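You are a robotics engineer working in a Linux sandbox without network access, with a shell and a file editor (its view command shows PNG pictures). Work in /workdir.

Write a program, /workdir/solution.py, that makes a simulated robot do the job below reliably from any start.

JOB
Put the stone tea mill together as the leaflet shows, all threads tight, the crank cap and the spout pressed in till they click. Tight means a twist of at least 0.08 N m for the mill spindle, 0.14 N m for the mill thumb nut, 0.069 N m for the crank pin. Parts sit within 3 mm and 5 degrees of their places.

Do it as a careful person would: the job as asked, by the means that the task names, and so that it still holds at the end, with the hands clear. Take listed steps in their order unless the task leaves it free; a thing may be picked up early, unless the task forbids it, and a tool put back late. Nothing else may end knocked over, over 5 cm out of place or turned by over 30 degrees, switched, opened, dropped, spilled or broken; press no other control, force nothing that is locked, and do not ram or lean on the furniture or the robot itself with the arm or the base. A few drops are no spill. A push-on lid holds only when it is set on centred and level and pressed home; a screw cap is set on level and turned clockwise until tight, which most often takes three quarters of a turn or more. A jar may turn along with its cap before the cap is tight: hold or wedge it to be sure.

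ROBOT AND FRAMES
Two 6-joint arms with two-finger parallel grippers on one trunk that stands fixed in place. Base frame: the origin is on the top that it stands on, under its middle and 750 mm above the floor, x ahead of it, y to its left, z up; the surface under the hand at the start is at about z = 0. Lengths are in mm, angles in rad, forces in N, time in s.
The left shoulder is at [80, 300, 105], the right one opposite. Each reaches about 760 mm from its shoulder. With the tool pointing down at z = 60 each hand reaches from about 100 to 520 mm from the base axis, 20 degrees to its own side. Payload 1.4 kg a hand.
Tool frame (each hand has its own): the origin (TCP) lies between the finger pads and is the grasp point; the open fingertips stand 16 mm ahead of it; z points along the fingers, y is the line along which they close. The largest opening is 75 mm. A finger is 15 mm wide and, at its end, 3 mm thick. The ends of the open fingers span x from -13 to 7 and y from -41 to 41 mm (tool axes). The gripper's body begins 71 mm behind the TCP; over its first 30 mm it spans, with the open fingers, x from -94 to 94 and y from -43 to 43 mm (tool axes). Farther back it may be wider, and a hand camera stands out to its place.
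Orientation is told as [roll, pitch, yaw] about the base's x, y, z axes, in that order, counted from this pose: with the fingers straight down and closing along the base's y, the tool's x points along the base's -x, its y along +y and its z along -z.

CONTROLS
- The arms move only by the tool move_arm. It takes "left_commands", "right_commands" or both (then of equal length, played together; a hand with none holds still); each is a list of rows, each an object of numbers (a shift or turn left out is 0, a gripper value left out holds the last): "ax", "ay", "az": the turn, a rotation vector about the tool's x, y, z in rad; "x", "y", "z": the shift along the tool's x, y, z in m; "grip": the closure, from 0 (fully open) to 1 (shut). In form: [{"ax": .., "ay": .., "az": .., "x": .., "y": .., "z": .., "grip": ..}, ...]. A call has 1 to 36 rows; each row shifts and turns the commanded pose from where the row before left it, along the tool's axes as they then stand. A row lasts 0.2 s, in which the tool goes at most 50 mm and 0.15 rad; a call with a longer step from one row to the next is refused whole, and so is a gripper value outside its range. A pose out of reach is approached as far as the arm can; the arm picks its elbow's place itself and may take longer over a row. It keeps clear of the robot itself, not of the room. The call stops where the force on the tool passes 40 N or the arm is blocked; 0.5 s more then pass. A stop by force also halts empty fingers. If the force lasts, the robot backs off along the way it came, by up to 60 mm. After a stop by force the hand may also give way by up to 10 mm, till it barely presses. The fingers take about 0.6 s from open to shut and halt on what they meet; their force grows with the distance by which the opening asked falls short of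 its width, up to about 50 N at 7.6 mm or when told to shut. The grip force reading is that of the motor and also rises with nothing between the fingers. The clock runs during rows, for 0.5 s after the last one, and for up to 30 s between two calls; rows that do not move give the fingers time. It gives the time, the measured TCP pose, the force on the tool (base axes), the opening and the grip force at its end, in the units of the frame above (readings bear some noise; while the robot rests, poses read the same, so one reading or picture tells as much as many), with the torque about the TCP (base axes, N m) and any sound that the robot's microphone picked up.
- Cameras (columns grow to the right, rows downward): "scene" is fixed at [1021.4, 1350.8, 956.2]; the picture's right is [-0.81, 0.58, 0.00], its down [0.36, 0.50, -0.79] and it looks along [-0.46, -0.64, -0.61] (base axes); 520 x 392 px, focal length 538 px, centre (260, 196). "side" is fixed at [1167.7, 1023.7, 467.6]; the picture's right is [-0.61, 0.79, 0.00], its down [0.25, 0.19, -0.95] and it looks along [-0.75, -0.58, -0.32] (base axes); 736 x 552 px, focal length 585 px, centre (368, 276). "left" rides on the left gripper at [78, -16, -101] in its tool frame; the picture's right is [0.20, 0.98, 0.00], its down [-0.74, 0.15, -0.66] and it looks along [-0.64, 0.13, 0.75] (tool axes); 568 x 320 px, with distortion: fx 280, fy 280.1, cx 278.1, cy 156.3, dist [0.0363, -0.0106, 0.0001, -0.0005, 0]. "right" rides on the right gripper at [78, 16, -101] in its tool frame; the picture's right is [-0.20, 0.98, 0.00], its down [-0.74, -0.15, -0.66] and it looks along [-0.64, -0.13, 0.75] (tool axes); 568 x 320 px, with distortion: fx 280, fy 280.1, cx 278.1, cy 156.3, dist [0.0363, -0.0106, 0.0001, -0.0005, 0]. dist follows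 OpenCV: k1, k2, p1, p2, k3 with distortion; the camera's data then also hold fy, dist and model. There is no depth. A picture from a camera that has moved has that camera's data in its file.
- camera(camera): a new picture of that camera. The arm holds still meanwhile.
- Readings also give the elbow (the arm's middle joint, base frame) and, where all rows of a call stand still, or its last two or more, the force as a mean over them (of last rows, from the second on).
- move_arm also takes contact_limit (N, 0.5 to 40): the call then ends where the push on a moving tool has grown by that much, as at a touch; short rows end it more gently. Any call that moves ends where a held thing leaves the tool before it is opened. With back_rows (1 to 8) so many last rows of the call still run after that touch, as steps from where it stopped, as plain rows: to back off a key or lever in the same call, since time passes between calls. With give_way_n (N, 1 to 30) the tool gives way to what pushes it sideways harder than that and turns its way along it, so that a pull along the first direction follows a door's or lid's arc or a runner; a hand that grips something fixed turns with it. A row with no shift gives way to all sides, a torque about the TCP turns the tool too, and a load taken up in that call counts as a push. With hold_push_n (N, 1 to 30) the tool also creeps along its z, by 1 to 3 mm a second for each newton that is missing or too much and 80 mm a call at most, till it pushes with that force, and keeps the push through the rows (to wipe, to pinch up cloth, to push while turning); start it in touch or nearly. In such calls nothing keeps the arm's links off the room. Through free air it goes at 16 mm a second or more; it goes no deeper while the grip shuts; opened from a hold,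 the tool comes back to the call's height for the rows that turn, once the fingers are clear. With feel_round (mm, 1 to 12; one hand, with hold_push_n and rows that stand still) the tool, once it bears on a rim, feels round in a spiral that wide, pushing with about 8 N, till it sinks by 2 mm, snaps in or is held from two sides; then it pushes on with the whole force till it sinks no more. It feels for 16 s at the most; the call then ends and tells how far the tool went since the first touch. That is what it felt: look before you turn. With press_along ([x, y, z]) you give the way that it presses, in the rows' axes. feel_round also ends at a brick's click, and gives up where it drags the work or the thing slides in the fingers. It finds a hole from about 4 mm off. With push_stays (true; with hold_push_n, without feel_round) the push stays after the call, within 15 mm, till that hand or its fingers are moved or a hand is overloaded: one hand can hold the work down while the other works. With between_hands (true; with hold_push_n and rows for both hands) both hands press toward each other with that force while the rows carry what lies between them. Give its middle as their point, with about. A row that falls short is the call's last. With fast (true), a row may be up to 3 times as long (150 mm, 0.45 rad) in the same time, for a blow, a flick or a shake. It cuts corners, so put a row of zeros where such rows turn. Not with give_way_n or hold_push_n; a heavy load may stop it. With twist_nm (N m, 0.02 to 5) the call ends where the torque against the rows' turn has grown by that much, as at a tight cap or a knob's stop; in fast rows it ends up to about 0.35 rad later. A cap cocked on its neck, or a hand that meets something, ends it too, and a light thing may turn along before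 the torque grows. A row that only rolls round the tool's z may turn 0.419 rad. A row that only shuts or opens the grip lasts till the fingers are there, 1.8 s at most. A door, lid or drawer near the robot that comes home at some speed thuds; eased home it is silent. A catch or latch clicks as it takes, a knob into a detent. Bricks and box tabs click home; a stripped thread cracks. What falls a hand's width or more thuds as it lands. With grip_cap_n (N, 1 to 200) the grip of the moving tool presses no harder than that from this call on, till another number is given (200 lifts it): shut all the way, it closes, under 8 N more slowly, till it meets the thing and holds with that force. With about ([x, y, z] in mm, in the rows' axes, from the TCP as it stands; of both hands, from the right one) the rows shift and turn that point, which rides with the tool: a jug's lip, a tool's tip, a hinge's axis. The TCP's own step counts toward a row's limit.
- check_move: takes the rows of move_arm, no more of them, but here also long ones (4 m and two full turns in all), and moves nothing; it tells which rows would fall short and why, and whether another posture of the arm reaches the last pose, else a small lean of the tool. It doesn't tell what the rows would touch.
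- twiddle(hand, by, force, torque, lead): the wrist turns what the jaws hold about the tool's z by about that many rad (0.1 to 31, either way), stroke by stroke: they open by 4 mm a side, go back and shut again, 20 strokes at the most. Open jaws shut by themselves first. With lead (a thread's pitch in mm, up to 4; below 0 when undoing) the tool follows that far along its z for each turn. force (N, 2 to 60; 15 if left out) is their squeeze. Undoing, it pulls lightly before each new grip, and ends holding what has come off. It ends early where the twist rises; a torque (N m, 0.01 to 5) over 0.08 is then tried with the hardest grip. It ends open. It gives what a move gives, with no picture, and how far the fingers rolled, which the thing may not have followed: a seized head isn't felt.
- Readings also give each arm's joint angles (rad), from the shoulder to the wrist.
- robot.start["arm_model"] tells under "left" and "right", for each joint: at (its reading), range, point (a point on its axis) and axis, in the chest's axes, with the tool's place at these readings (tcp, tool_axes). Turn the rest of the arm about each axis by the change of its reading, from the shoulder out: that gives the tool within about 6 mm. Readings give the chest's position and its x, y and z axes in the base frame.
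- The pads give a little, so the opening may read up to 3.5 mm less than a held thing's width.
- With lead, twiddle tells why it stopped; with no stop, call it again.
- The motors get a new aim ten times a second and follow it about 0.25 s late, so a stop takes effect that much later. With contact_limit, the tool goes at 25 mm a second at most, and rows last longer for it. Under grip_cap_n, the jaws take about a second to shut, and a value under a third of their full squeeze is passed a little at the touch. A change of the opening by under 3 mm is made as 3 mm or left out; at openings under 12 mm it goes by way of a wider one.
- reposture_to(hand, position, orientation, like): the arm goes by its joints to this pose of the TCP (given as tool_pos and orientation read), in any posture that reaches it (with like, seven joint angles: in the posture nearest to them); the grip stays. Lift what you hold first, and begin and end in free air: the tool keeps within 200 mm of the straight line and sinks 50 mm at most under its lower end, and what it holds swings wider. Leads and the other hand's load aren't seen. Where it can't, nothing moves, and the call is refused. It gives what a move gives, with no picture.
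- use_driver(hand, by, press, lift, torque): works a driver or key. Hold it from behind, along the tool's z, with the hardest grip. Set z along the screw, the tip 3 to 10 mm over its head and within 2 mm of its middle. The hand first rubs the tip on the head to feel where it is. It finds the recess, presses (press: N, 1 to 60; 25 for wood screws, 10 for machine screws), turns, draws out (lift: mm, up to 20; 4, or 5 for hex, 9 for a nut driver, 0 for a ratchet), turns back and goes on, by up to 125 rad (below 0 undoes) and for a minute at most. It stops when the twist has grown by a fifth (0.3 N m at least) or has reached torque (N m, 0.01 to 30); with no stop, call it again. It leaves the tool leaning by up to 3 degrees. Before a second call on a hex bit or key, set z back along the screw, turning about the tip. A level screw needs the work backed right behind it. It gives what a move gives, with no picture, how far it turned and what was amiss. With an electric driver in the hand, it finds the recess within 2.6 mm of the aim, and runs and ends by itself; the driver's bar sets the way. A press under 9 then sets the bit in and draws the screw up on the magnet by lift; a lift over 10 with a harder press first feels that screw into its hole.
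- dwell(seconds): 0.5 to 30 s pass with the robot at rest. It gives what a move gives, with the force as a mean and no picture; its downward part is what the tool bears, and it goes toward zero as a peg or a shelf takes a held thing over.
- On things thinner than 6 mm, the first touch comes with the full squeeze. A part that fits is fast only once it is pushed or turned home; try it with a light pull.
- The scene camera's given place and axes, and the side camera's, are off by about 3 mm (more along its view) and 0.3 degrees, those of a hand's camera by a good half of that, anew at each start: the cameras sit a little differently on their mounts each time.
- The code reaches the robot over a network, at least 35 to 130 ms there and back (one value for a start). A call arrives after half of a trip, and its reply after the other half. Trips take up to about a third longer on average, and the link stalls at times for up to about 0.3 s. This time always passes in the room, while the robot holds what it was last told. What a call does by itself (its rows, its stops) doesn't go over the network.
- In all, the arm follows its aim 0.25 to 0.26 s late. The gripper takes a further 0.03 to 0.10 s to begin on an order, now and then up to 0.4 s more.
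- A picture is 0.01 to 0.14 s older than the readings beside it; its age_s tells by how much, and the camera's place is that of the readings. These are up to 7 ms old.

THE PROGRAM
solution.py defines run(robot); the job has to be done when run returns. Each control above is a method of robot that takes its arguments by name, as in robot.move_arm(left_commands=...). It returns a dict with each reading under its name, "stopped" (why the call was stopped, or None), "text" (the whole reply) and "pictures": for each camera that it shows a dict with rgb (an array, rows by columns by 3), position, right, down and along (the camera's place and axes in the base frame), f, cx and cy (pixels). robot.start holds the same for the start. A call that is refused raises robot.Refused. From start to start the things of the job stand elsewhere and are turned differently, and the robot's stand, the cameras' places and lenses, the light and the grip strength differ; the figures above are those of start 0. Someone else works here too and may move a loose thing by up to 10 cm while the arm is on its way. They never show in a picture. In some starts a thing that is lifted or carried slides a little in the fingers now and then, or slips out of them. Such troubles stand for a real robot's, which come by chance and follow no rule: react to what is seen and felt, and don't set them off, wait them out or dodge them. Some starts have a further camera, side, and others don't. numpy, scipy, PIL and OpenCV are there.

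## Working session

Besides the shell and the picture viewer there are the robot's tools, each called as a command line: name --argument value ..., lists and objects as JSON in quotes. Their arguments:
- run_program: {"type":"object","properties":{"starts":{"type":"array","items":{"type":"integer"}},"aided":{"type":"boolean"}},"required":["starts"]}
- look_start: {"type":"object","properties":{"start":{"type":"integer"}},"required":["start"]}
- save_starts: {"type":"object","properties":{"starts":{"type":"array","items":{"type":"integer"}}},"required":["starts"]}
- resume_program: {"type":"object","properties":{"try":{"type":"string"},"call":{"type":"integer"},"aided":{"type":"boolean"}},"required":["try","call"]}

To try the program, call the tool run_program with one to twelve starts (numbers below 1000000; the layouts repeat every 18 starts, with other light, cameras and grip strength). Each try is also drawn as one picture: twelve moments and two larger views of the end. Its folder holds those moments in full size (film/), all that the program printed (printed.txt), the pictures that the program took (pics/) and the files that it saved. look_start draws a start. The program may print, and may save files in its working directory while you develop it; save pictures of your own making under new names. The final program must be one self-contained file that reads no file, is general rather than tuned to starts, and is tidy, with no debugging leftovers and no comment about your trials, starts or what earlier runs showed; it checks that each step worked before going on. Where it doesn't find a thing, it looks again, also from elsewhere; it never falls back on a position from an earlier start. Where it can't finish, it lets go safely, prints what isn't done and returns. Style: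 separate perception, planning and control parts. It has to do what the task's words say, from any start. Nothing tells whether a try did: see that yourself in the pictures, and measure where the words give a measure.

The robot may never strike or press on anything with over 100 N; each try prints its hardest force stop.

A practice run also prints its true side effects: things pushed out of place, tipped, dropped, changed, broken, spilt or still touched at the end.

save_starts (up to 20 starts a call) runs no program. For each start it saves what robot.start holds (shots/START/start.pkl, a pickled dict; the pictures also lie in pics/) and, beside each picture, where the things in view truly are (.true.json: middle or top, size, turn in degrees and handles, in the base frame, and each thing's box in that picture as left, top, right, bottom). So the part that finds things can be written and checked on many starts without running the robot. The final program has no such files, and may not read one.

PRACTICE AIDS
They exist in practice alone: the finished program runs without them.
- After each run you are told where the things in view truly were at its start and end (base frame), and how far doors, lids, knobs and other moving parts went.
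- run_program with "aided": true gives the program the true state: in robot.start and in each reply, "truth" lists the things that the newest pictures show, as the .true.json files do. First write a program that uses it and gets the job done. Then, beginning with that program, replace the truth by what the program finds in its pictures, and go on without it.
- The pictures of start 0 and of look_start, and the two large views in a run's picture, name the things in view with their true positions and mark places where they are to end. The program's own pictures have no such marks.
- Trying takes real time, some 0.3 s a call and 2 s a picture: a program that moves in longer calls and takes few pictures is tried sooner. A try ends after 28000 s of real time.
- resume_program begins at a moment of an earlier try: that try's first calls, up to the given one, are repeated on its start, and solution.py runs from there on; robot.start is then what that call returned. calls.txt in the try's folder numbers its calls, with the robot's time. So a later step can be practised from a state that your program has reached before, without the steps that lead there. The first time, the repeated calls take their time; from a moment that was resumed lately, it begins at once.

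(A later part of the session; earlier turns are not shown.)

```bash
cd /workdir && cat src/60_job.py
```

```text
# ======================================================================================================
# The job
# ======================================================================================================

class Skills:
    """Looking and moving about. One arm works at a time, while the other rests."""

    GOOD = 0.5
    SLIDE = np.array([2.0, 0.15, 2.5, 0.004, 0.04, 0.004])

    def __init__(self, robot):
        self.robot, self.scene = robot, Scene()
        self.arms, self.active = [Arm(robot, side, self.scene) for side in ("left", "right")], None
        self.overhead = Frame(self.scene.estimate)
        self.overhead.put(None, picture_pose(robot.start["pictures"]["scene"]), spread(3, 5, 0.005, 0.005))
        self.finder = Finder(self.scene, [(0, 0)] + [arm.kinematics.base for arm in self.arms])
        self.planner = Planner(self.scene, self.arms, self.finder)
        self.mill, self.runner, self.crank = (self.scene[name] for name in ("mill base", "runner stone", "crank"))
        self.glances = Counter()

    # ---- looking -------------------------------------------------------------------------------------

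    def calibrate(self, arm, view):
        """Fit the open fingers, which tells where the camera sits on the hand."""
        hand, view.hand, arm.fingers.shape = view.hand, None, finger_shape(arm.gap)
        self.scene.observe(view, [arm.fingers], 0.55)
        view.hand = hand

    def guesses(self, thing):
        """Allow for a slight chance move of a thing, and list the larger ones that it may have made, each with
        its handicap. A held thing drops between the fingers or, less likely, tips there."""
        def turned(what, sigmas, swings):
            return [(0.1, partial(what.loosen, sigmas, None, np.r_[0, 0, 0, 0, 0, swing])) for swing in swings]

        if isinstance(thing.parent, Tool):
            thing.loosen(0.08 * self.SLIDE, shift(*PAD))
            plumb = pose(turn((0, np.arctan2(*-thing.parent.pose[2, (0, 2)]), 0)), PAD)
            overlap = carry(thing.pose, thing.corners)[:, 2].max() - carry(thing.parent.pose, TIP)[2]
            drops = [(0.1, partial(thing.loosen, np.r_[0.1 * drop, 0.15, 1, 0.004, 0.002 * drop, 0.004], plumb,
                                   np.r_[0, 0, drop, 0, 0, 0])) for drop in np.arange(3.5, overlap, 2.0)]
            return drops + [(0.22, partial(thing.loosen, self.SLIDE, plumb, np.r_[0, 0, drop, 0, swing, 0]))
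                            for drop in (0, 5) for swing in (0, 0.1, -0.1, 0.2, -0.2, 0.3, -0.3)]
        if thing is self.crank:
            self.runner.loosen(spread(0, 0, 0, 0.02))
            return turned(self.runner, spread(0, 0, 0, 0.05), (0.1, -0.1, 0.22, -0.22, 0.34, -0.34))
        thing.loosen(spread(0.5, 0.03, 0, 0.005 * (thing.name in TURNED)))
        return turned(thing, spread(3.5, 0.1, 0, 0.03 * (thing.name in TURNED)), [0] + [np.pi] * (thing.name == SPOUT))

    def look(self, arm, *needed):
        """Take a picture and fit all that it shows; the needed things have to be found in it."""
        scene, view = self.scene, arm.view()
        guesses = {thing: self.guesses(thing) for thing in needed}
        groups = {thing: [thing] for thing in needed}
        if self.crank in needed:
            groups[self.crank] += [rider for rider in scene.family(self.crank)[1:] if rider not in needed]
        others = [thing for thing in scene.in_view(view)
                  if thing not in sum(groups.values(), []) and not thing.rides_on(arm.tool)]
        for thing, share in scene.observe(view, others, self.GOOD).items():
            if share < 0.2 and not thing.parent and self.finder.shown(view, thing) > 0.95:
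                self.doubt(thing)
        for thing in needed:
            held = thing.parent is arm.tool
            share = scene.choose(view, groups[thing], guesses[thing], 0.45)
            if held and (share < 0.25 or not arm.holds):
                raise Trouble(f"the {thing.name} has slipped")
            if not held and share < 0.45:
                self.doubt(thing)
                raise Trouble(f"the {thing.name} isn't where it was")
            thing.trust = Thing.SURE
        return view

    def bearers(self, thing):
        """The crank, if the thing goes round with it."""
        return [self.crank] * (thing is self.crank or thing.rides_on(self.crank))

    def doubt(self, thing):
        """Have a thing searched for again. One on a peg may have been moved with its board."""
        if thing.parent is self.scene["peg board"]:
            self.doubt(thing.parent)
        thing.trust = Thing.LOST if thing.parent and thing is not self.crank else Thing.SIGHTED
        self.glances[thing] = 0

    def look_out(self, arm, tool):
        loaded = any(thing.parent is arm.tool for thing in self.scene.found)
        self.travel(arm, tool, None if loaded else FULL_GAP)

    def inspect(self, thing):
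        """Look at a thing from a place that shows it well."""
        arm, tool = self.planner.close_up([(thing, thing.pose)], self.active)
        self.look_out(arm, tool)
        self.look(arm, thing)

    def leads(self, wanted):
        """The things that deserve a closer look, each with the pose at which to look for it."""
        leads = [(thing, thing.pose) for thing in self.scene.found
                 if thing.trust == Thing.SIGHTED and self.glances[thing] < (1 if thing.name in BYSTANDERS else 3)]
        for thing in wanted:
            haunts = [host.pose @ local for host, local in thing.haunts if not host.lost]
            if thing.trust == Thing.LOST and self.glances[thing] < len(haunts):
                leads.append((thing, haunts[self.glances[thing]]))
        return sorted(leads, key=lambda lead: (lead[0].name in BYSTANDERS, self.glances[lead[0]]))

    def survey(self, wanted):
        """Look round, from ever new places, until the wanted things are found and nothing is in doubt."""
        table = table_points(self.arms)
        seen, overhead_turn = np.zeros(len(table)), 4 if self.active else 0
        for count in range(30):
            lost = [thing for thing in wanted if thing.lost or thing.trust < Thing.SURE and thing.name not in BYSTANDERS]
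            leads = self.leads(wanted)
            if not lost and not leads:
                return
            if count == overhead_turn:
                self.park()
                self.finder.scan(View(self.robot.camera(camera="scene")["pictures"]["scene"], self.overhead))
                continue
            if leads:
                self.glances[leads[0][0]] += 1
                arm, tool = self.planner.close_up(leads, self.active)
            else:
                middles = [thing.pose[:3, 3] for thing in lost + [self.mill] if thing.known][:1]
                worths = 0.05 + sum(1 / (1 + ((table - middle) ** 2).sum(1) / 200 ** 2) for middle in middles)
                detail = 0.9 if min(thing.size for thing in lost) < 60 else 0.4
                arm, tool, shown = self.planner.viewpoint(table, worths + 0 * seen, seen, detail, self.active)
                if np.maximum(shown - seen, 0).sum() < 8:
                    return
                seen = np.maximum(seen, shown)
            arm.failures.append((tool, 1.0))
            with suppress(Blocked):
                self.look_out(arm, tool)
            self.finder.scan(self.active.view())

    # ---- moving about --------------------------------------------------------------------------------

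    def travel(self, arm, goal, gap=None, then=None):
        """Go to a pose by a clear way, if the robot can follow it and go on from there to the pose then."""
        if self.active not in (None, arm):
            self.park()
        self.active, arm.aim = arm, goal if then is None else then
        arm.resync()
        onward = [] if then is None else [arm.tool.reading_for(then)]
        for stops in itertools.islice(self.planner.room(arm).route(goal, max(gap or 0, arm.gap)), 5):
            commands = arm.joint_path(stops)
            if arm.allows(commands + onward):
                row = sum(separation(commands[0], command)[0] < 40 for command in commands[:-1][:6])
                arm.play(commands, {} if gap is None else {row: gap})
                return arm.resync()
        raise Blocked(f"the {arm.side} arm has no clear way")

    def park(self):
        if self.active:
            self.travel(self.active, rest_pose(self.active))
        self.active = None

    def reach_for(self, arm, thing, grasp, gap):
        """Bring the open hand round a thing; grasp is the tool's pose in the thing's frame."""
        planned = thing.pose @ grasp
        self.travel(arm, self.planner.room(arm).backed(planned, 70), gap, planned)
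        self.calibrate(arm, self.look(arm, *self.bearers(thing), thing))
        distance, angle = separation(planned, thing.pose @ grasp)
        if distance > 15 or angle > 15 * DEG:
            raise Trouble(f"the {thing.name} lies otherwise than planned")
        arm.go(thing.pose @ grasp @ shift(z=-26))
        self.look(arm, thing)
        arm.go(thing.pose @ grasp @ shift(z=-6))
        arm.go(thing.pose @ grasp)
        arm.settle(thing.pose @ grasp, PAD, 1.3, 1.3, 2)

    def let_go(self, arm, gap):
        if arm.lift:
            arm.play(arm.bearing(0.0))
        arm.tool.load = 0.0
        arm.open(gap)
        arm.go(self.planner.room(arm).backed(arm.pose, 50), 15)


class Assembly(Skills):
    """The leaflet's steps. Each raises Trouble where it goes wrong, and can be taken up again from there."""

    ATTEMPTS = 7
    PROBES = ((0, 0), (0, 0), (1.5, 0), (-1.5, 0), (0, 1.5), (0, -1.5), (3, 0), (-3, 0))

    def __init__(self, robot):
        super().__init__(robot)
        self.done, self.turned = set(), 0.0

    # ---- carrying ------------------------------------------------------------------------------------

    def pick(self, step, arm, grasp):
        thing = self.scene[step.name]
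        self.reach_for(arm, thing, grasp, opening(step))
        thing.handled = True
        arm.close(step.force)
        if not arm.spans(step.width):
            self.doubt(thing)
            raise Trouble(f"the fingers missed the {thing.name}")
        support, askew = thing.parent, np.arcsin(grasp[2, 1])
        thing.hand_to(arm.tool, spread(0.4, 0.3, 0.01, 0))
        thing.loosen(np.array([0, 1.5, 0, 0.01 + abs(askew) / 2, 0, 0.01]), shift(*PAD),
                     np.r_[0, 0, 0, -askew / 2, 0, 0])
        thing.loosen(spread(0, 0, 0, 0.02 * (thing.name in TURNED)))
        if support is self.scene["peg board"]:
            support.loosen(spread(1.5, 0, 0, 0.02))
        self.lift(step, arm)
        self.look(arm, thing)

    def lift(self, step, arm):
        """Take up the held part's weight and raise it straight off what it stands on."""
        thing = self.scene[step.name]
        beside, above, _ = self.misfit(step)
        rise = step.clear - above if beside < 15 else 40 - thing.pose[2, 3] if thing.pose[2, 3] < 25 else 15
        arm.tool.load = step.weight / 6
        start, taut = arm.pose, arm.bearing(step.weight, carry(thing.local, (0, 0, thing.middle[2])))
        arm.play(taut + straight(taut[-1], shift(z=np.clip(rise, 0, 16)) @ taut[-1], 4))
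        if rise > 16:
            arm.go(shift(z=rise) @ start)

    def put_down(self, step, arm, stop):
        """Leave the held part on the table."""
        thing = self.scene[step.name]
        self.travel(arm, shift(z=30) @ stop @ inverse(thing.local), then=stop @ inverse(thing.local))
        self.look(arm, thing)
        arm.go(shift(z=8) @ stop @ inverse(thing.local))
        arm.slide((-3 - thing.pose[2, 3]) * UP, 4)
        thing.put(None, upright(*thing.pose[:2, 3], 0, yaw_of(thing.pose)),
                  spread(2.5, 0.3, 0.002, 0.03 * (thing.name in TURNED)))
        self.let_go(arm, release(step))

    def set_on(self, step, arm, landing):
        """Lower the held part onto its seat. Where it stops at the mouth, probe round about."""
        thing, host = self.scene[step.name], self.scene[step.host]

        def goal(height, aside=(0, 0)):
            tool = self.planner.seat(step) @ shift(step.out, 0, height) @ landing @ inverse(thing.local)
            back = unit(tool[:3, 0] * (1, 1, 0))
            return shift(*aside[0] * back + aside[1] * np.cross(UP, back)) @ tool

        def line_up(tool, tolerance):
            arm.go(tool)
            arm.settle(tool, thing.local[:3, 3], tolerance, 2.5)

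        def lower(height, pace):
            arm.slide((height - self.misfit(step)[1]) * UP, pace)

        def entered():
            beside, above, _ = self.misfit(step)
            return self.clicked(step) or beside < 7 and above < max(step.mouth - 3, (step.mouth + step.rest) / 2)

        self.travel(arm, goal(step.clear), then=goal(step.rest))
        self.look(arm, thing, self.mill, *self.bearers(host))
        if step.clear > step.mouth + 20:
            line_up(goal(step.clear - 4), 2.0)
        for aside in self.PROBES:
            line_up(goal(step.mouth + 6), 1.5)
            self.look(arm, thing, *self.bearers(host))
            line_up(goal(step.mouth + 3, aside), 0.7)
            lower(step.mouth - 8, 3)
            if step.snug:
                self.push(arm, thing.local[:3, 3], 32, lambda force: force >= 8 and not entered())
            if entered():
                break
        else:
            raise Trouble(f"the {thing.name} doesn't go on the {host.name}")
        if step.out:
            arm.slide(-(step.out + 3) * self.mill.pose[:3, 0], 2)
        while self.misfit(step)[1] > step.rest + 14:
            height = self.misfit(step)[1] - 11
            arm.go(goal(height), 4)
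            if self.misfit(step)[1] > height + 7:
                arm.relax()
                break
        else:
            lower(min(step.rest - 4, self.misfit(step)[1]), 6)
        here = inverse(host.pose) @ thing.pose
        thing.put(host, upright(*step.seat, yaw_of(here)) @ shift(z=np.clip(self.misfit(step)[1], 0, step.rest + 1)),
                  spread(0.7 + step.out, 2, 0.015, 0.02 * (thing.name in TURNED)))
        self.let_go(arm, release(step))

    def misfit(self, step):
        """How far a part lies beside its seat and above it, and how much it tilts."""
        here = inverse(self.planner.seat(step)) @ self.scene[step.name].pose
        return np.hypot(*here[:2, 3]), here[2, 3], tilt_of(here)

    def seated(self, step):
        thing, (beside, above, tilt) = self.scene[step.name], self.misfit(step)
        slack = 2 if step.finish == "press" else 1
        return thing.parent is self.scene[step.host] and (self.clicked(step) or (
            beside < 4.5 and -4 < above < step.rest + 3.5 * slack and tilt < 5 * DEG * slack))

    def clicked(self, step):
        return step.finish == "press" and any(arm.clicked for arm in self.arms)

    def bring(self, step):
        """Take a part to its seat, by way of the table where no single grasp serves."""
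        thing, seat = self.scene[step.name], (self.scene[step.host], shift(*step.seat) @ shift(z=step.rest))
        self.turned = 0.0
        for _ in range(4):
            stop = None
            if thing.rides_on(Tool):
                arm, = (arm for arm in self.arms if arm.tool is thing.parent)
            else:
                transfer = self.planner.transfer(step)
                arm, stop = transfer.arm, transfer.stop
                self.pick(step, arm, transfer.grasp)
            landing = self.planner.landing(step, arm) if stop is None else None
            if landing is None:
                self.put_down(step, arm, self.planner.put_aside(step, arm) if stop is None else stop)
                continue
            thing.haunts = [seat] + [haunt for haunt in thing.haunts if haunt[0] is not seat[0]]
            self.set_on(step, arm, landing)
            self.look(arm, *self.bearers(thing), thing)
            if self.seated(step):
                return
            break
        raise Trouble(f"the {thing.name} isn't on its seat")

    # ---- turning and pressing ------------------------------------------------------------------------

    @staticmethod
    def arc(arm, place, grasp, start, end, angle=0.14):
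        """Commands that swing the hand round the upright axis through a place."""
        lag = (arm.command - arm.tool.reading)[2, 3]
        azimuths = np.linspace(start, end, 2 + int(abs(end - start) / angle))[1:]
        return [shift(z=lag) @ arm.tool.reading_for(upright(*place, azimuth) @ grasp) for azimuth in azimuths]

    def take_for_turning(self, step, gap):
        """Bring an open hand round a seated part. Return the arm, the tool's pose at azimuth 0 over the part's
        foot, and the least, the present and the greatest azimuth."""
        thing = self.scene[step.name]
        arm, lean, *ends = self.planner.strokes(step)
        grasp, middle = hold(step.tip, lean), np.mean(ends)
        self.reach_for(arm, thing, inverse(thing.pose) @ upright(*thing.pose[:3, 3], middle) @ grasp, gap)
        for k, way in enumerate((-1, 1)):
            while not arm.allows(self.arc(arm, thing.pose[:3, 3], grasp, middle, ends[k] + 0.05 * way)):
                ends[k] -= 0.15 * way
                if (ends[k] - middle) * way < 0:
                    raise Blocked(f"the {arm.side} arm can't turn the {thing.name}")
        return arm, grasp, ends[0], middle, ends[1]

    def screw(self, step):
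        """Turn a part stroke by stroke until it is down and the twist has stayed high for three strokes."""
        thing, gap = self.scene[step.name], step.width + 18
        arm, grasp, low, middle, high = self.take_for_turning(step, gap)

        def tool(azimuth):
            return upright(*thing.pose[:3, 3], azimuth) @ grasp

        def azimuth():
            return middle + wrap(yaw_of(arm.pose @ inverse(grasp)) - middle)

        start, firm = middle, 0
        for count in range(20 + int(50 / (high - low))):
            arm.close(step.force)
            if not arm.spans(step.width):
                self.doubt(thing)
                raise Trouble(f"the fingers missed the {thing.name}")
            end = max(low, start - 0.45) if firm else low
            why = arm.attempt([arm.command] + self.arc(arm, thing.pose[:3, 3], grasp, start, end),
                              **({} if firm else dict(twist_nm=0.12)))
            if why and "torque" not in why:
                raise Blocked(f"the {arm.side} arm {why}")
            turned = start - azimuth()
            self.turned += turned
            firm = firm + 1 if why or arm.sense("ft_torque")[2] > 0.13 else 0
            if not firm and self.misfit(step)[1] > 0:
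                thing.nominal = shift(z=-0.9 * turned / (2 * np.pi)) @ thing.nominal
            if count % 4 == 0 or firm:
                thing.loosen(spread(0.3, 0.5, 0.005, 0))
                self.look(arm, *self.bearers(thing))
            if firm >= 3:
                if self.turned > 5.5 * 2 * np.pi or self.misfit(step)[1] < 1.5:
                    return self.let_go(arm, release(step))
                firm = 0
            arm.open(gap)
            start = min(high, azimuth() + 0.45) if firm else high
            arm.play(straight(arm.command, arm.command_for(tool(azimuth())))
                     + self.arc(arm, thing.pose[:3, 3], grasp, azimuth(), start, 0.25), fast=True)
            arm.settle(tool(start), PAD, 2.2, 1.5, 1)
        raise Trouble(f"the {thing.name} doesn't get tight")

    def align(self, step):
        """Turn the runner by its hub until the crank points away from the spout."""
        for _ in range(6):
            self.inspect(self.crank)
            miss = wrap(yaw_of(self.mill.pose) - yaw_of(self.runner.pose))
            if abs(miss) < (6 if step is RUNNER else 2.5) * DEG:
                return
            arm, grasp, low, middle, high = self.take_for_turning(RUNNER, opening(RUNNER))
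            swing, place = np.clip(miss, low - high, high - low), self.runner.pose[:3, 3]
            start = np.clip(middle, low - min(swing, 0), high - max(swing, 0))
            arm.play([arm.command] + self.arc(arm, place, grasp, middle, start))
            arm.close(45)
            self.runner.loosen(spread(0.3, 0.2, 0.003, 0.05), twist=np.r_[0, 0, 0, 0, 0, 0.93 * swing])
            arm.play(self.arc(arm, place, grasp, start, start + swing))
            arm.open(opening(RUNNER))
            arm.play(self.arc(arm, place, grasp, start + swing, middle))
            self.let_go(arm, opening(RUNNER))
        raise Trouble("the crank doesn't turn")

    def swing(self, _step):
        """Where no hand could bring the spout in level, push the mill round by its board's front corner."""
        for _ in range(3):
            angle = self.planner.swing()
            if abs(angle) < DEG:
                return
            self.shove(angle)

    def shove(self, angle):
        """Keep asking the hand to be a little inside the board: the push grows until the mill gives way."""
        mill, way = self.mill, np.sign(angle)
        arm, tool = self.planner.shove(angle)
        goal, lever = yaw_of(mill.pose) + angle, CORNER[0] - PIVOT[0, 3]

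        def inside(depth, height=0.0):
            return mill.pose @ shift(0, way * depth, height) @ tool

        self.travel(arm, self.planner.room(arm).backed(inside(-16, 20), 30), 0.0, inside(-16))
        self.look(arm, mill)
        arm.go(inside(-16, 20))
        arm.go(inside(-16), 8)
        arm.settle(inside(-16), TIP, 3, 1.5)
        arm.go(inside(0), 6)
        for _ in range(14 + int(abs(angle) * lever / 6)):
            arm.go(inside(10), 6)
            _, depth, rise = carry(inverse(mill.pose) @ arm.pose, TIP) - carry(tool, TIP)
            if rise > 8:
                break
            swing = way * max(way * depth, 0) / lever
            mill.loosen(spread(30 * abs(swing), 0, 0, 0.4 * abs(swing)), mill.local @ PIVOT, np.r_[0, 0, 0, 0, 0, swing])
            self.look(arm, mill)
            if way * wrap(goal - yaw_of(mill.pose)) < DEG:
                break
        arm.relax()
        arm.go(inside(-14))
        arm.go(inside(-14, 25))
        self.inspect(mill)

    @staticmethod
    def push(arm, point, most, enough=lambda force: False):
        """Press down at a point of the tool, harder and harder, until it clicks or the hand slips off."""
        start = carry(arm.pose, point)
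        for force in range(4, most + 1, 4):
            if (arm.clicked or arm.attempt(arm.bearing(-force, point)) or enough(force)
                    or np.linalg.norm(carry(arm.pose, point) - start) > 15 or arm.sense("ft_force")[2] > 34):
                break
        arm.attempt(arm.bearing(0.0))

    def press(self, step):
        """Push a part home with the shut fingertips."""
        thing = self.scene[step.name]
        if not self.clicked(step):
            arm, tool = self.planner.poke(step)
            above = self.planner.seat(step) @ shift(z=20) @ tool
            self.travel(arm, self.planner.room(arm).backed(above, 25), 0.0, self.planner.seat(step) @ tool)
            self.look(arm, *self.bearers(thing), thing)
            above = self.planner.seat(step) @ shift(z=14) @ tool
            arm.go(above)
            arm.settle(above, TIP, 1.0, 3)
            arm.go(self.planner.seat(step) @ tool, 5)
            self.push(arm, TIP, 44)
            arm.slide(20 * UP)
            arm.go(self.planner.room(arm).backed(arm.pose, 30))
            thing.loosen(spread(1, 2, 0.03, 0))
            self.look(arm, *self.bearers(thing), thing)
        if not self.clicked(step):
            raise Trouble(f"the {thing.name} doesn't click")

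    # ---- the steps -----------------------------------------------------------------------------------

    def work(self, step):
        """Do what is left of a step."""
        thing = self.scene[step.name]
        self.survey([self.mill, thing])
        for needed in (self.mill, thing):
            if needed.lost:
                raise Trouble(f"the {needed.name} isn't to be found")
        if self.seated(step):
            self.inspect(thing)
        if not self.seated(step):
            self.done.discard(step)
            if step.prepare and not thing.rides_on(Tool):
                getattr(self, step.prepare)(step)
            self.bring(step)
        if step not in self.done:
            if step.finish:
                getattr(self, step.finish)(step)
            turn_left = yaw_of(thing.local) * (step is RUNNER)
            thing.put(thing.parent, upright(*step.seat, turn_left), spread(0.4, 0.4, 0.004, 0.02 * (step is RUNNER)))
            self.done.add(step)

    def recover(self, step, trouble):
        """Get the working hand clear, and note what has become of the part."""
        arm, thing = self.active, self.scene[step.name]
        if arm is None:
            return
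        if arm.aim is not None:
            arm.failures.append((arm.aim, 2 * BARRED if isinstance(trouble, Blocked) else 2.0))
        held = thing.parent is arm.tool
        arm.play([arm.command] * 3)
        if arm.strain > 10:
            arm.relax()
        if held:
            if arm.holds:
                return self.lift(step, arm)
            thing.put(None, shift(*thing.pose[:2, 3]), np.zeros(6))
            thing.trust, self.glances[thing] = Thing.LOST, 0
        if held or self.planner.room(arm).judge(arm.pose[None], FULL_GAP)[0][0] < 25:
            self.let_go(arm, max(arm.gap, release(step)))

    def fit(self, step):
        """Work at a step until it is done. Return what stands in the way, or None."""
        trouble = None
        for arm in self.arms:
            arm.failures, arm.clicked = [], False
        for _ in range(self.ATTEMPTS):
            try:
                return self.work(step)
            except Trouble as caught:
                trouble = caught
                with suppress(Trouble):
                    self.recover(step, trouble)
        return trouble

    def review(self, step):
        """Look at a loose part once more, and put it back if it has been moved. Return what is amiss, or None."""
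        thing = self.scene[step.name]
        with suppress(Trouble):
            return self.inspect(thing)
        with suppress(Trouble):
            self.survey([thing])
        if thing.lost:
            return Trouble("it can't be seen on its seat")
        return self.fit(step) if self.misfit(step)[0] > 15 else None

    def leave(self):
        """Put down what is still held, and take the hands away."""
        for step in STEPS:
            for arm in self.arms:
                if self.scene[step.name].parent is arm.tool:
                    with suppress(Trouble):
                        self.put_down(step, arm, self.planner.put_aside(step, arm))
        with suppress(Trouble):
            self.park()

    def run(self):
        for arm in self.arms:
            arm.play(straight(arm.command, rest_pose(arm)))
        with suppress(Trouble):
            self.survey(list(self.scene.things.values()))
        for act, step in [(self.fit, step) for step in STEPS] + [(self.review, LID), (self.review, SIEVE)]:
            trouble = act(step)
            if trouble:
                self.done.discard(step)
                print(f"Stopped at the {step.name}: {trouble}.")
                break
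        self.leave()
        missing = [step.name for step in STEPS if step not in self.done]
        print("Not fitted: " + ", ".join(missing) + "." if missing else "The mill is put together.")


def run(robot):
    Assembly(robot).run()
```

```bash
cd /workdir && cat src/25_kinematics.py src/40_planning.py
```

```text
class Kinematics:
    """One arm's joints: a turn about the vertical, three pitch joints, the wrist's yaw and the roll."""

    def __init__(self, start, side):
        model = start["arm_model"][side]
        used = [i for i, axis in enumerate(model["axis"]) if np.linalg.norm(axis) > 0.5]
        chest = np.array(start["chest position"], float)
        self.rest = np.array(model["at"], float)[used]
        self.low, self.high = np.array(model["range"], float)[used].T
        self.points = np.array(model["point"], float)[used] + chest
        self.axes = unit(np.array(model["axis"], float)[used])
        self.tool = pose(Rotation.from_matrix(np.array(model["tool_axes"]).T).as_matrix(), model["tcp"] + chest)
        self.base = self.points[0, :2]
        self.level = np.r_[0, self.rest[1:4], np.pi / 2, 0]
        self.level[3] -= turn_vector(self.forward(self.level)[0][:3, :3] @ DOWN)[1]
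        tool, points, axes = self.forward(self.level)
        self.signs = np.sign(axes[range(6), (2, 1, 1, 1, 0, 2)])
        wrist = np.array([points[5, 0], points[5, 1], points[4, 2]])
        self.wrist = carry(inverse(tool), wrist)
        plane = [complex(p[0] - self.base[0], p[2]) for p in (*points[1:4], wrist)]
        self.shoulder, self.links = plane[0], np.diff(plane)

    def forward(self, angles):
        """The tool's pose, and a point on each joint's axis with its direction."""
        frame, points, axes = np.eye(4), [], []
        for point, axis, swing in zip(self.points, self.axes, turn(self.axes * (angles - self.rest)[:, None])):
            points.append(carry(frame, point))
            axes.append(frame[:3, :3] @ axis)
            frame = frame @ pose(swing, point - swing @ point)
        return frame @ self.tool, np.array(points), np.array(axes)

    def solve(self, tools):
        """The joint angles for one pose or many, and how far the elbow is from its limits (below 0: beyond)."""
        x, y, z = np.moveaxis(tools[..., :3, :3] @ self.wrist + tools[..., :3, 3] - (*self.base, 0), -1, 0)
        heading = np.arctan2(y, x)
        m, cos, sin = tools[..., :3, :3] @ DOWN, np.cos(heading)[..., None], np.sin(heading)[..., None]
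        ahead, aside = cos * m[..., 0, :] + sin * m[..., 1, :], cos * m[..., 1, :] - sin * m[..., 0, :]
        pitch, yaw = np.arctan2(ahead[..., 2], m[..., 2, 2]), -np.arcsin(np.clip(aside[..., 2], -1, 1))
        roll = np.arctan2(aside[..., 0], aside[..., 1])
        upper, fore, neck = self.links
        span = np.hypot(x, y) + 1j * z - neck * np.exp(-1j * pitch) - self.shoulder
        cosine = (abs(span) ** 2 - abs(upper) ** 2 - abs(fore) ** 2) / (2 * abs(upper) * abs(fore))
        elbow = np.angle(fore / upper) + np.arccos(np.clip(cosine, -1, 1))
        shoulder = -np.angle(span / (upper + fore * np.exp(-1j * elbow)))
        swings = np.stack([heading, shoulder, elbow, pitch - shoulder - elbow, yaw, roll], -1)
        return self.level + self.signs * swings, 3 * (1 - abs(cosine))

    def margin(self, angles):
        return np.minimum(angles - self.low, self.high - angles).min(-1)

    def spheres(self, angles):
        """The room that the links take up at each row of angles, as x, y, z and radius."""
        swings = (angles - self.level) * self.signs
        bends = np.exp(-1j * np.cumsum(swings[:, 1:4], axis=1))
        joints = self.shoulder + np.c_[np.zeros(len(angles)), np.cumsum(self.links * bends, axis=1)]
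        shares = np.linspace(0.25, 1, 4)
        plane = np.hstack([joints[:, [k]] + shares * (joints[:, [k + 1]] - joints[:, [k]]) for k in range(3)])
        return np.stack([self.base[0] + plane.real * np.cos(swings[:, :1]),
                         self.base[1] + plane.real * np.sin(swings[:, :1]), plane.imag, 0 * plane.imag + 50], -1)
# ======================================================================================================
# Planning
# ======================================================================================================

@dataclass(frozen=True)
class Step:
    """One step of the leaflet. The heights clear, mouth and rest count from the part's seat."""

    name: str
    host: str           # what the part goes on
    seat: tuple         # its place in the host's frame
    width: float        # across the fingers
    tip: float          # the fingertips stay so far above its foot
    clear: float        # from this height it comes straight down
    mouth: float        # here the close fit begins
    rest: float = 0.0   # here it stops when only set on
    force: float = 35.0
    prepare: str = ""   # what is done before it is fetched
    finish: str = ""    # what is done once it is set on
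    weight: float = 0.0
    out: float = 0.0    # it comes down so far out from the mill's axis, and is then pushed in
    snug: bool = False  # it falls off unless it is pressed on while held


STEPS = (
    Step("mill spindle", "mill base", (0, 0, 100), 13.7, 18, 30, 10.2, 6, 45, finish="screw"),
    Step("brass sleeve", "mill spindle", (0, 0, 0), 21.5, 16, 72, 45),
    Step("runner stone", "mill spindle", (0, 0, 0), 42.6, 33, 72, 40, force=200, finish="align", weight=5.9),
    Step("mill thumb nut", "mill spindle", (0, 0, 47.5), 26, 2.5, 31, 11.8, 6.5, 35, finish="screw"),
    Step("crank pin", "crank", (-80.6, 0, 26), 11.8, 28, 28, 9, 6, 38, finish="screw"),
    Step("crank grip", "crank pin", (0, 0, 12.3), 23.6, 20, 66, 44),
    Step("crank cap", "crank pin", (0, 0, 56.8), 19.6, 3, 28, 8.3, 1, 200, finish="press", snug=True),
    Step("copper hopper", "runner stone", (0, 0, 31.6), 60, 29, 45, 14.5, force=25, prepare="align"),
    Step("hopper lid", "copper hopper", (0, 0, 43.3), 19.6, 18, 25, 7, force=25),
    Step("powder bowl", "mill base", (124, 0, 12), 58, 17, 64, 5.5, force=30, prepare="swing"),
    Step("powder sieve", "powder bowl", (0, 0, 27.5), 58, 7.5, 25, 6, force=25),
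    Step(SPOUT, "mill base", (81.3, 0, 65.3), 22, 1.5, 24, 14.3, 1, 30, "swing", "press", out=2.5),
)
RUNNER, LID, BOWL, SIEVE, LAST = STEPS[2], *STEPS[8:]

PAD, TIP = np.array([-2.5, 0.0, 6.0]), np.array([1.0, 0.0, 15.2])
POLE = [(0, 0, 25, 58)] + [(12 - 0.3 * z, 0, z, 36) for z in range(75, 650, 45)]
LEANS = np.arange(5, 56, 10) * DEG
AZIMUTHS = np.arange(-180, 180, 15) * DEG
LEAST_ROOM, LEAST_MARGIN, BARRED = 3.0, 0.05, 15.0
PIVOT, CORNER = shift(x=-85), np.array([150.0, 82.0, 7.0])


def hold(tip, lean):
    """The tool's pose in a part's frame, leaning over from -x, with the fingertips at the height tip."""
    height = tip + 9.2 * np.cos(lean) + (8.8 if lean > 0 else 1.8) * abs(np.sin(lean))
    return pose(turn((0, -lean, 0)) @ DOWN, (0, 0, height)) @ shift(*-PAD)


def spins(angles):
    return np.array([upright(yaw=angle) for angle in angles])


def pointing(ways):
    """The tool's poses with its shut fingertips on the origin, for each azimuth, lean and lean to the side."""
    return np.array([upright(yaw=azimuth) @ pose(turn((side, 0, 0)) @ turn((0, -lean, 0)) @ DOWN) @ shift(*-TIP)
                     for azimuth, lean, side in ways])


def opening(step):
    return min(step.width + 24, FULL_GAP)


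def release(step):
    return min(step.width + 14, FULL_GAP)


def arm_pose(arm, heading, radius, height, lean):
    """A tool's pose in the plane of the arm; the heading counts away from the robot's middle."""
    side = np.sign(arm.kinematics.base[1])
    return upright(*arm.kinematics.base, 0, side * heading) @ pose(turn((0, -lean, 0)) @ DOWN, (radius, 0, height))


def rest_pose(arm):
    return arm_pose(arm, 20 * DEG, 290, 330, 50 * DEG)


def lookouts(arm):
    """Poses high over the table from which the hand's camera looks down."""
    poses = []
    for place in ((230, 250, 22 * DEG), (280, 280, 30 * DEG), (280, 340, 42 * DEG), (280, 400, 55 * DEG),
                  (350, 400, 55 * DEG)):
        angles = arm.kinematics.solve(arm_pose(arm, 0, *place))[0]
        for wrist in itertools.product((-45, -25, 0, 25, 45), (-105, -80, -50, 0, 50, 80, 105)):
            poses.append(arm.kinematics.forward(angles + np.r_[0, 0, 0, 0, wrist] * DEG)[0])
    base = shift(*arm.kinematics.base)
    headings = spins(np.arange(-75, 76, 15) * DEG)[:, None]
    return (base @ headings @ inverse(base) @ np.array(poses)).reshape(-1, 4, 4)


def table_points(arms, step=30):
    """Points spread over the table where an arm reaches."""
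    x, y = np.mgrid[-20:700:step, -950:951:step].reshape(2, -1)
    radius = np.min([np.hypot(x - arm.kinematics.base[0], y - arm.kinematics.base[1]) for arm in arms], 0)
    return np.c_[x, y, 0 * x + 20.0][(radius > 100) & (radius < 620) & (np.hypot(x, y) > 80)]


class Room:
    """What one arm has to keep clear of while the other rests. What it carries counts as part of the hand."""

    def __init__(self, scene, arm, other, ignore=()):
        self.arm = arm
        things = [thing for thing in scene.known if thing not in ignore]
        self.load = [carry(inverse(arm.pose) @ thing.pose, thing.corners) for thing in things
                     if thing.rides_on(arm.tool)]
        self.solids = [(thing.shape, inverse(thing.pose), carry(thing.pose, thing.middle), thing.size)
                       for thing in things if not thing.rides_on(arm.tool)]
        hand, parked = hand_spheres(FULL_GAP, other.mount), rest_pose(other)
        hand = hand[hand[:, 3] > 10]
        self.robot = np.vstack([POLE, other.kinematics.spheres(other.kinematics.solve(parked[None])[0])[0],
                                np.c_[carry(parked, hand[:, :3]), hand[:, 3] + 10],
                                [(*parked[:3, 3], 60), (*other.kinematics.base, 60, 80)]])
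        self.stand = np.array([(*arm.kinematics.base, z, 60) for z in (20, 70, 120)])

    def judge(self, tools, gap, carried=False):
        """For each pose: the room left round hand and arm (mm), and the joints' margin (rad)."""
        angles, margin = self.arm.tool.angles_for(tools)
        room, reached = np.zeros(len(tools)), np.flatnonzero(margin > -0.1)
        hand = hand_spheres(gap, self.arm.mount)
        hand = np.vstack([hand] + [np.c_[corners, np.zeros(len(corners))] for corners in self.load * carried])
        points = hand[:, :3] @ tools[reached, :3, :3].transpose(0, 2, 1) + tools[reached, None, :3, 3]
        links = self.arm.kinematics.spheres(angles[reached])
        points = np.concatenate([points, links[..., :3]], 1)
        radii = np.broadcast_to(np.r_[hand[:, 3], np.full(links.shape[1], 50.0)], points.shape[:2])
        free = points[..., 2] - radii
        for shape, to_local, middle, size in self.solids:
            near = np.nonzero(((points - middle) ** 2).sum(-1) < (size + radii + 30) ** 2)
            if len(near[0]):
                local = carry(to_local, points[near])
                free[near] = np.minimum(free[near], np.min([s.distance(local) for s in shape], 0) - radii[near])
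        bulk = np.flatnonzero(hand[:, 3] > 10)
        for spheres, own in ((self.robot, np.r_[bulk, len(hand):points.shape[1]]), (self.stand, bulk)):
            apart = np.linalg.norm(points[:, own, None] - spheres[:, :3], axis=-1) - spheres[:, 3]
            free[:, own] = np.minimum(free[:, own], apart.min(-1) - radii[:, own])
        room[reached] = free.min(1)
        return room, margin

    def cost(self, tools, gap, offsets, pressing=False):
        """How awkward each pose is, together with those that lie by the offsets above it and behind it. A hand
        that presses needs play in the wrist, which bends under the load."""
        shape, tools = tools.shape[:-2], tools.reshape(-1, 4, 4)
        cost, fit = np.full(len(tools), np.inf), np.arange(len(tools))
        least = np.full((2, len(tools)), np.inf)
        for rise, back in offsets:
            judged = self.judge(shift(z=rise) @ tools[fit] @ shift(z=-back), gap)
            least[:, fit] = np.minimum(least[:, fit], judged)
            fit = np.flatnonzero((least[0] >= LEAST_ROOM) & (least[1] >= LEAST_MARGIN))
        angles = self.arm.tool.angles_for(tools[fit])[0]
        cost[fit] = (4 / np.minimum(least[0, fit], 20)) ** 2 + (0.07 / least[1, fit]) ** 2 + 0.15 * angles[:, 5] ** 2
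        cost[fit] += 8 * pressing * np.maximum(angles[:, 3] + 0.35 - self.arm.kinematics.high[3], 0)
        for failed, penalty in self.arm.failures:
            alike = (tools[:, :3, :3] * failed[:3, :3]).sum((1, 2)) > 1 + 2 * np.cos(20 * DEG)
            cost += penalty * (alike & (np.linalg.norm(tools[:, :3, 3] - failed[:3, 3], axis=1) < 40))
        return cost.reshape(shape)

    def route(self, goal, gap):
        """Ways through the joints' space to a pose, the best first, each as a list of true poses to pass."""
        start, ways = self.arm.pose, []
        for stops in itertools.product([start], self._exits(start, gap), self._exits(goal, gap), [goal]):
            angles = self.arm.tool.angles_for(np.array(stops))[0]
            ways.append((np.abs(np.diff(angles, axis=0)).max(1).sum(), stops, angles))
        tight = []
        for _, stops, angles in sorted(ways, key=lambda way: way[0]):
            tools = np.array([self.arm.kinematics.forward(a + share * (b - a))[0] for a, b in zip(angles, angles[1:])
                              for share in np.linspace(0, 1, 2 + int(np.abs(b - a).max() / 0.05))])
            drift = (start - tools[0], goal - tools[-1])
            tools += drift[0] + np.linspace(0, 1, len(tools))[:, None, None] * (drift[1] - drift[0])
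            room = self.judge(tools, gap, carried=True)[0]
            from_ends = [np.linalg.norm(tools[:, :3, 3] - tools[end, :3, 3], axis=1) for end in (0, -1)]
            wanted = np.minimum(25, np.minimum(room[0] + 0.3 * from_ends[0], room[-1] + 0.3 * from_ends[1]) - 3)
            shortfall = (wanted - room).max()
            if shortfall <= 0:
                yield stops[1:]
            elif room.min() >= min(room[0] - 1, room[-1] - 1, 8):
                tight.append((shortfall, stops[1:]))
        yield from (stops for _, stops in sorted(tight, key=lambda way: way[0]))

    def backed(self, tool, most):
        """The pose drawn back along the fingers, as far as the arm reaches."""
        options = np.array([tool @ shift(z=-back) for back in np.linspace(most, 10, 7)])
        return options[np.argmax(np.r_[self.arm.tool.angles_for(options[:-1])[1] > LEAST_MARGIN, True])]

    def _exits(self, tool, gap):
        """Poses by which to leave or to come to a pose: higher ones, tipped outward as far as the arm needs."""
        outward = unit(np.r_[tool[:2, 3] - self.arm.kinematics.base, 0])
        exits = [tool]
        for rise, out in itertools.product((70, 150, 250), (0, -100, 70)):
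            place = tool[:3, 3] + rise * UP + out * outward
            options = np.array([pose(turn(np.cross(outward, UP) * tip) @ tool[:3, :3], place)
                                for tip in np.arange(0, 0.9, 0.1)])
            room, margin = self.judge(options, gap)
            exits += list(options[(margin > LEAST_MARGIN) & (room > 10)][:1])
        return exits


@dataclass
class Transfer:
    """One carry of a part: the arm, the tool's pose in the part's frame, and where the part is put down on
    the way (None: it goes straight to its seat)."""

    cost: float
    arm: "Arm"
    grasp: np.ndarray
    stop: np.ndarray = None


class Planner:
    TAKE = ((0, 0), (0, 25), (0, 50), (30, 0))

    def __init__(self, scene, arms, finder):
        self.scene, self.arms, self.finder, self.mill = scene, arms, finder, scene["mill base"]

    def room(self, arm, *ignore):
        other, = (one for one in self.arms if one is not arm)
        return Room(self.scene, arm, other, ignore)

    def viewpoint(self, points, worths, seen, detail, active):
        """The arm and the pose whose picture adds most to how well (0 to 1) the points have been seen, and how
        well it shows each. detail is the wanted number of pixels to a millimetre."""
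        options, floor = [], 320 if self.scene["leaflet"].lost else 0
        for arm in self.arms:
            tools = lookouts(arm)
            room, margin = self.room(arm).judge(tools, FULL_GAP, carried=True)
            tools = tools[(room > 35) & (margin > 0.1) & (tools[:, 2, 3] > floor)]
            cameras = tools @ arm.mount
            quality = np.array([arm.lens.sharpness(camera, points) for camera in cameras]).clip(0, detail) / detail
            way = np.abs(arm.tool.angles_for(tools)[0] - arm.tool.angles).max(1) + 4 * (active not in (arm, None))
            effort = 1 + way / 12 + sum(penalty * (np.linalg.norm(tools[:, :3, 3] - failed[:3, 3], axis=1) < 130)
                                        for failed, penalty in arm.failures) / 3
            for k in np.argsort(-np.maximum(quality - seen, 0) @ worths / effort)[:12]:
                shown = quality[k] * self.scene.open_to(cameras[k, :3, 3], points)
                options.append((np.maximum(shown - seen, 0) @ worths / effort[k], arm, tools[k], shown))
        return max(options, key=lambda option: option[0])[1:]

    def close_up(self, places, active):
        """The arm and the pose from which to see the first of some things well, and the others if possible.
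        Each is given with the pose at which it is looked for."""
        clouds = [carry(frame, thing.outline) for thing, frame in places]
        worths = np.concatenate([np.full(len(cloud), (0.25 if number else 1) / len(cloud))
                                 for number, cloud in enumerate(clouds)])
        return self.viewpoint(np.vstack(clouds), worths, 0, 1.4, active)[:2]

    def seat(self, step):
        place = self.scene[step.host].pose @ shift(*step.seat)
        return upright(*place[:3, 3], yaw_of(self.mill.pose))

    def _favour(self, arm):
        """The arm on the far side from the mill is less welcome."""
        return 0.5 * (arm.kinematics.base[1] * self.mill.pose[1, 3] < 0)

    @staticmethod
    def _holds(step):
        """The tool's poses in a part's frame, and their demerits."""
        if step.name != SPOUT:
            return np.array([hold(step.tip, lean) for lean in LEANS]), (LEANS - 20 * DEG) ** 2
        ways = list(itertools.product((-15, 0, 17, 22, 27), (0, np.pi), np.arange(-35, 36, 5) * DEG))
        return (np.array([upright(along, yaw=yaw) @ hold(step.tip, lean) for along, yaw, lean in ways]),
                np.array([0.04 * abs(along - 17) + lean ** 2 for along, _, lean in ways]))

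    @staticmethod
    def _turns(step):
        """The turns about its own axis with which a part may be taken, and their demerits. The spout may be
        taken tipped sideways, with the hand raised so that the lower finger stays clear."""
        if step.name != SPOUT:
            return spins(AZIMUTHS), 0 * AZIMUTHS
        tips = np.arange(-15, 16, 5) * DEG
        return (np.array([shift(z=25 * abs(np.sin(tip)) + 9 * np.cos(tip)) @ nudge([0, 0, 0, tip, 0, 0])
                          @ shift(z=-9) for tip in tips]), 100 * tips ** 2)

    @staticmethod
    def _landings(step):
        return spins([0] if step.name == SPOUT else AZIMUTHS)

    def _landing_costs(self, room, step, holds):
        offsets = ((0, 0), (step.clear / 3, 0), (step.clear, 0), (0, 25))
        return room.cost(self.seat(step) @ self._landings(step) @ holds[:, None], release(step), offsets, step.snug)

    def landing(self, step, arm):
        """The best turn over its seat for the part as the arm holds it; None if there is none."""
        costs = self._landing_costs(self.room(arm), step, inverse(self.scene[step.name].local)[None])[0]
        costs += 0.15 * np.abs(AZIMUTHS) if step is RUNNER else 0
        return self._landings(step)[costs.argmin()] if costs.min() < BARRED else None

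    def transfer(self, step):
        """The best way to take a part to its seat or, failing that, to a spot from where there is one."""
        thing = self.scene[step.name]
        holds, demerits = self._holds(step)
        turns, doubts = self._turns(step)
        rooms = [self.room(arm, thing) for arm in self.arms]
        takes = np.array([room.cost(thing.pose @ turns @ holds[:, None], opening(step), self.TAKE) for room in rooms])
        sets = np.array([self._landing_costs(room, step, holds) + self._favour(room.arm) for room in rooms])
        takes, sets = takes + demerits[:, None] + doubts, sets + demerits[:, None]
        total = takes[..., None] + sets[:, :, None]
        if step is RUNNER:
            total += 0.15 * np.abs(wrap(AZIMUTHS[:, None] - AZIMUTHS))
        a, h, t, _ = np.unravel_index(total.argmin(), total.shape)
        options = [Transfer(total.min(), self.arms[a], turns[t] @ holds[h])]
        if total.min() > sets.min() + 2.5:
            options += itertools.islice(self._relays(step, rooms, turns, takes, sets.min(2)), 6)
        best = min(options, key=lambda option: option.cost)
        if not np.isfinite(best.cost):
            raise Trouble(f"no arm can bring the {step.name} to its place")
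        return best

    def free_spots(self, thing):
        """Places on the table with room for a thing, the soundest and nearest to the mill first."""
        spots = table_points(self.arms, 35) * (1, 1, 0)
        radius = np.min([np.linalg.norm(spots[:, :2] - arm.kinematics.base, axis=1) for arm in self.arms], 0)
        spots = spots[(radius > 190) & (radius < 400) & (spots[:, 0] > 120)]
        spots = spots[self.finder.on_table(spots)]
        for other in self.scene.known:
            if other not in self.scene.family(thing) and not other.rides_on(Tool):
                spots = spots[other.distance(spots + 10 * UP) > thing.size + 25]
        distance = np.linalg.norm(spots - self.mill.pose[:3, 3], axis=1)
        return spots[np.argsort(distance + 4000 * self.finder.flaws(spots))]

    def _relays(self, step, rooms, turns, takes, sets):
        """Carries that leave a part on the table, placed so that a second one reaches its seat."""
        holds, firsts = self._holds(step)[0], takes.min(2)
        useful = np.isfinite(firsts) & (firsts <= np.sort(firsts, None)[:16].max())
        useful |= np.isfinite(sets) & (sets <= np.sort(sets, None)[:6].max())
        for spot in self.free_spots(self.scene[step.name]) if np.isfinite(firsts.min() + sets.min()) else ():
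            stops = shift(*spot) @ spins(AZIMUTHS)
            costs = np.full((*useful.shape, len(stops)), np.inf)
            for room, cost, some in zip(rooms, costs, useful):
                cost[some] = room.cost(stops @ holds[some][:, None], opening(step), self.TAKE)
            second = (costs + sets[..., None]).min((0, 1))
            total = firsts[..., None] + costs + (second if step.name == SPOUT else second.min())
            a, h, s = np.unravel_index(total.argmin(), total.shape)
            if np.isfinite(total.min()):
                spin = turns[takes[a, h].argmin()]
                yield Transfer(total.min() + 1, self.arms[a], spin @ holds[h], stops[s] @ inverse(spin))

    def put_aside(self, step, arm):
        """A pose on the table to which the arm can bring the part that it holds."""
        thing, room = self.scene[step.name], self.room(arm)
        stops = np.array([shift(*spot) for spot in self.free_spots(thing)])[:, None] @ spins(AZIMUTHS)
        costs = room.cost(stops @ inverse(thing.local), opening(step), self.TAKE)
        costs += 0.05 * np.arange(len(stops))[:, None]
        if not np.isfinite(costs.min()):
            raise Trouble(f"there is no room to put the {thing.name} down")
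        return stops[np.unravel_index(costs.argmin(), costs.shape)]

    def poke(self, step):
        """The arm and the pose in which its shut fingertips stand on top of a part that is to be pressed in.
        On the spout they lie across both walls."""
        thing, options = self.scene[step.name], []
        point, azimuths = (0, 0, 16), AZIMUTHS
        if step.name == SPOUT:
            point, azimuths = (-3, 0, 12), np.array([-110, -100, -90, -80, -70, 70, 80, 90, 100, 110]) * DEG
        ways = list(itertools.product(azimuths, np.arange(5, 41, 5) * DEG, np.arange(-30, 31, 10) * DEG))
        demerits = np.array([3 * (lean - 20 * DEG) ** 2 + 3 * side ** 2 for _, lean, side in ways])
        tools = shift(*point) @ pointing(ways)
        for arm in self.arms:
            costs = self.room(arm, thing).cost(self.seat(step) @ tools, 0, ((4, 0), (20, 0), (20, 25)), True) + demerits
            options.append((costs.min() + self._favour(arm), arm, tools[costs.argmin()]))
        cost, arm, tool = min(options, key=lambda option: option[0])
        if not np.isfinite(cost):
            raise Trouble(f"no arm can press on the {thing.name}")
        return arm, tool

    @contextmanager
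    def _swung(self, angle):
        """Suppose the mill turned about its back."""
        before = self.scene.state
        self.mill.loosen(np.zeros(6), self.mill.local @ PIVOT, np.r_[0, 0, 0, 0, 0, angle])
        yield
        self.scene.state = before

    def swing(self):
        """By how much the mill has to be turned for a hand to bring the spout to its seat with ease."""
        scene, mill, options = self.scene, self.mill, [(np.inf, 0.0)]
        holds, demerits = self._holds(LAST)
        for angle in np.arange(-45, 46, 3) * DEG:
            with self._swung(angle):
                others = [thing for thing in scene.found if not thing.parent and thing is not mill]
                gaps = np.array([min(one.distance(carry(another.pose, another.outline)).min()
                                     for one, another in itertools.permutations((mill, other))) for other in others])
                for step in (BOWL, SIEVE):
                    scene[step.name].put(scene[step.host], shift(*step.seat), np.zeros(6))
                cost = min((self._landing_costs(self.room(arm, scene[SPOUT]), LAST, holds)[:, 0] + demerits).min()
                           for arm in self.arms)
            if abs(angle) > DEG:
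                cost += 1.5 + 4 * abs(angle) + 0.1 * np.maximum(15 - gaps, 0).sum()
            options += [(cost, angle)] * bool(np.isfinite(cost))
        return min(options)[1]

    def shove(self, angle):
        """The arm that turns the mill by this angle with its shut fingers, and the tool's pose in the mill's
        frame, with the fingertips against the board's side at its front. They have to meet it first, or the
        fingers would ride up its edge."""
        ways = list(itertools.product(AZIMUTHS, np.arange(-5, 46, 10) * DEG, np.arange(-40, 41, 10) * DEG))
        tools, way = pointing(ways), np.sign(angle)
        hand = hand_spheres(0, self.arms[0].mount)
        points = hand[hand[:, 3] <= 0, :3] @ tools[:, :3, :3].transpose(0, 2, 1) + tools[:, None, :3, 3]
        low, high = (np.where((points[..., 2] > a) & (points[..., 2] < b), way * points[..., 1], -99).max(1)
                     for a, b in ((-9, 4), (8, 20)))
        demerits = np.where(high < low - 1, [(lean - 15 * DEG) ** 2 + side ** 2 for _, lean, side in ways], np.inf)
        tools = np.array([shift(CORNER[0], -way * (CORNER[1] + reach), CORNER[2]) for reach in low]) @ tools
        options = []
        for arm in self.arms:
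            near = shift(y=-16 * way) @ tools
            costs = demerits + self.room(arm).cost(self.mill.pose @ near, 0, ((0, 0), (20, 0), (20, 30)), True)
            for share in (0.5, 1):
                with self._swung(share * angle):
                    costs += self.room(arm).cost(self.mill.pose @ near, 0, ((0, 0), (20, 0)), True)
            options.append((costs.min(), arm, tools[costs.argmin()]))
        cost, arm, tool = min(options, key=lambda option: option[0])
        if not np.isfinite(cost):
            raise Trouble("no arm can turn the mill")
        return arm, tool

    def strokes(self, step):
        """The best way to turn a seated part: the arm, the lean, and the least and greatest azimuth."""
        thing, options = self.scene[step.name], []
        for arm in self.arms:
            room, place = self.room(arm, thing), thing.pose[:3, 3]
            x, y = place[:2] - arm.kinematics.base
            azimuths = np.arctan2(y, x) + np.arange(-95, 96, 5) * DEG
            for lean in np.arange(10, 51, 5) * DEG:
                tools = shift(*place) @ spins(azimuths) @ hold(step.tip, lean)
                fit = room.cost(tools, step.width + 18, ((0, 0), (-step.rest / 2, 0), (8, 0))) < BARRED
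                fit &= np.isfinite(room.cost(tools[[len(tools) // 2]], step.width + 18, ((0, 35),)))
                ends = np.flatnonzero(np.diff(np.r_[0, fit, 0])).reshape(-1, 2)
                bias = -1.4 * self._favour(arm) - 2 * lean
                options += [(azimuths[b - 1] - azimuths[a] + bias, arm, lean, azimuths[a + 1], azimuths[b - 2])
                            for a, b in ends if b - a > 8]
        if not options:
            raise Trouble(f"no arm can turn the {step.name}")
        return max(options, key=lambda option: option[0])[1:]
```

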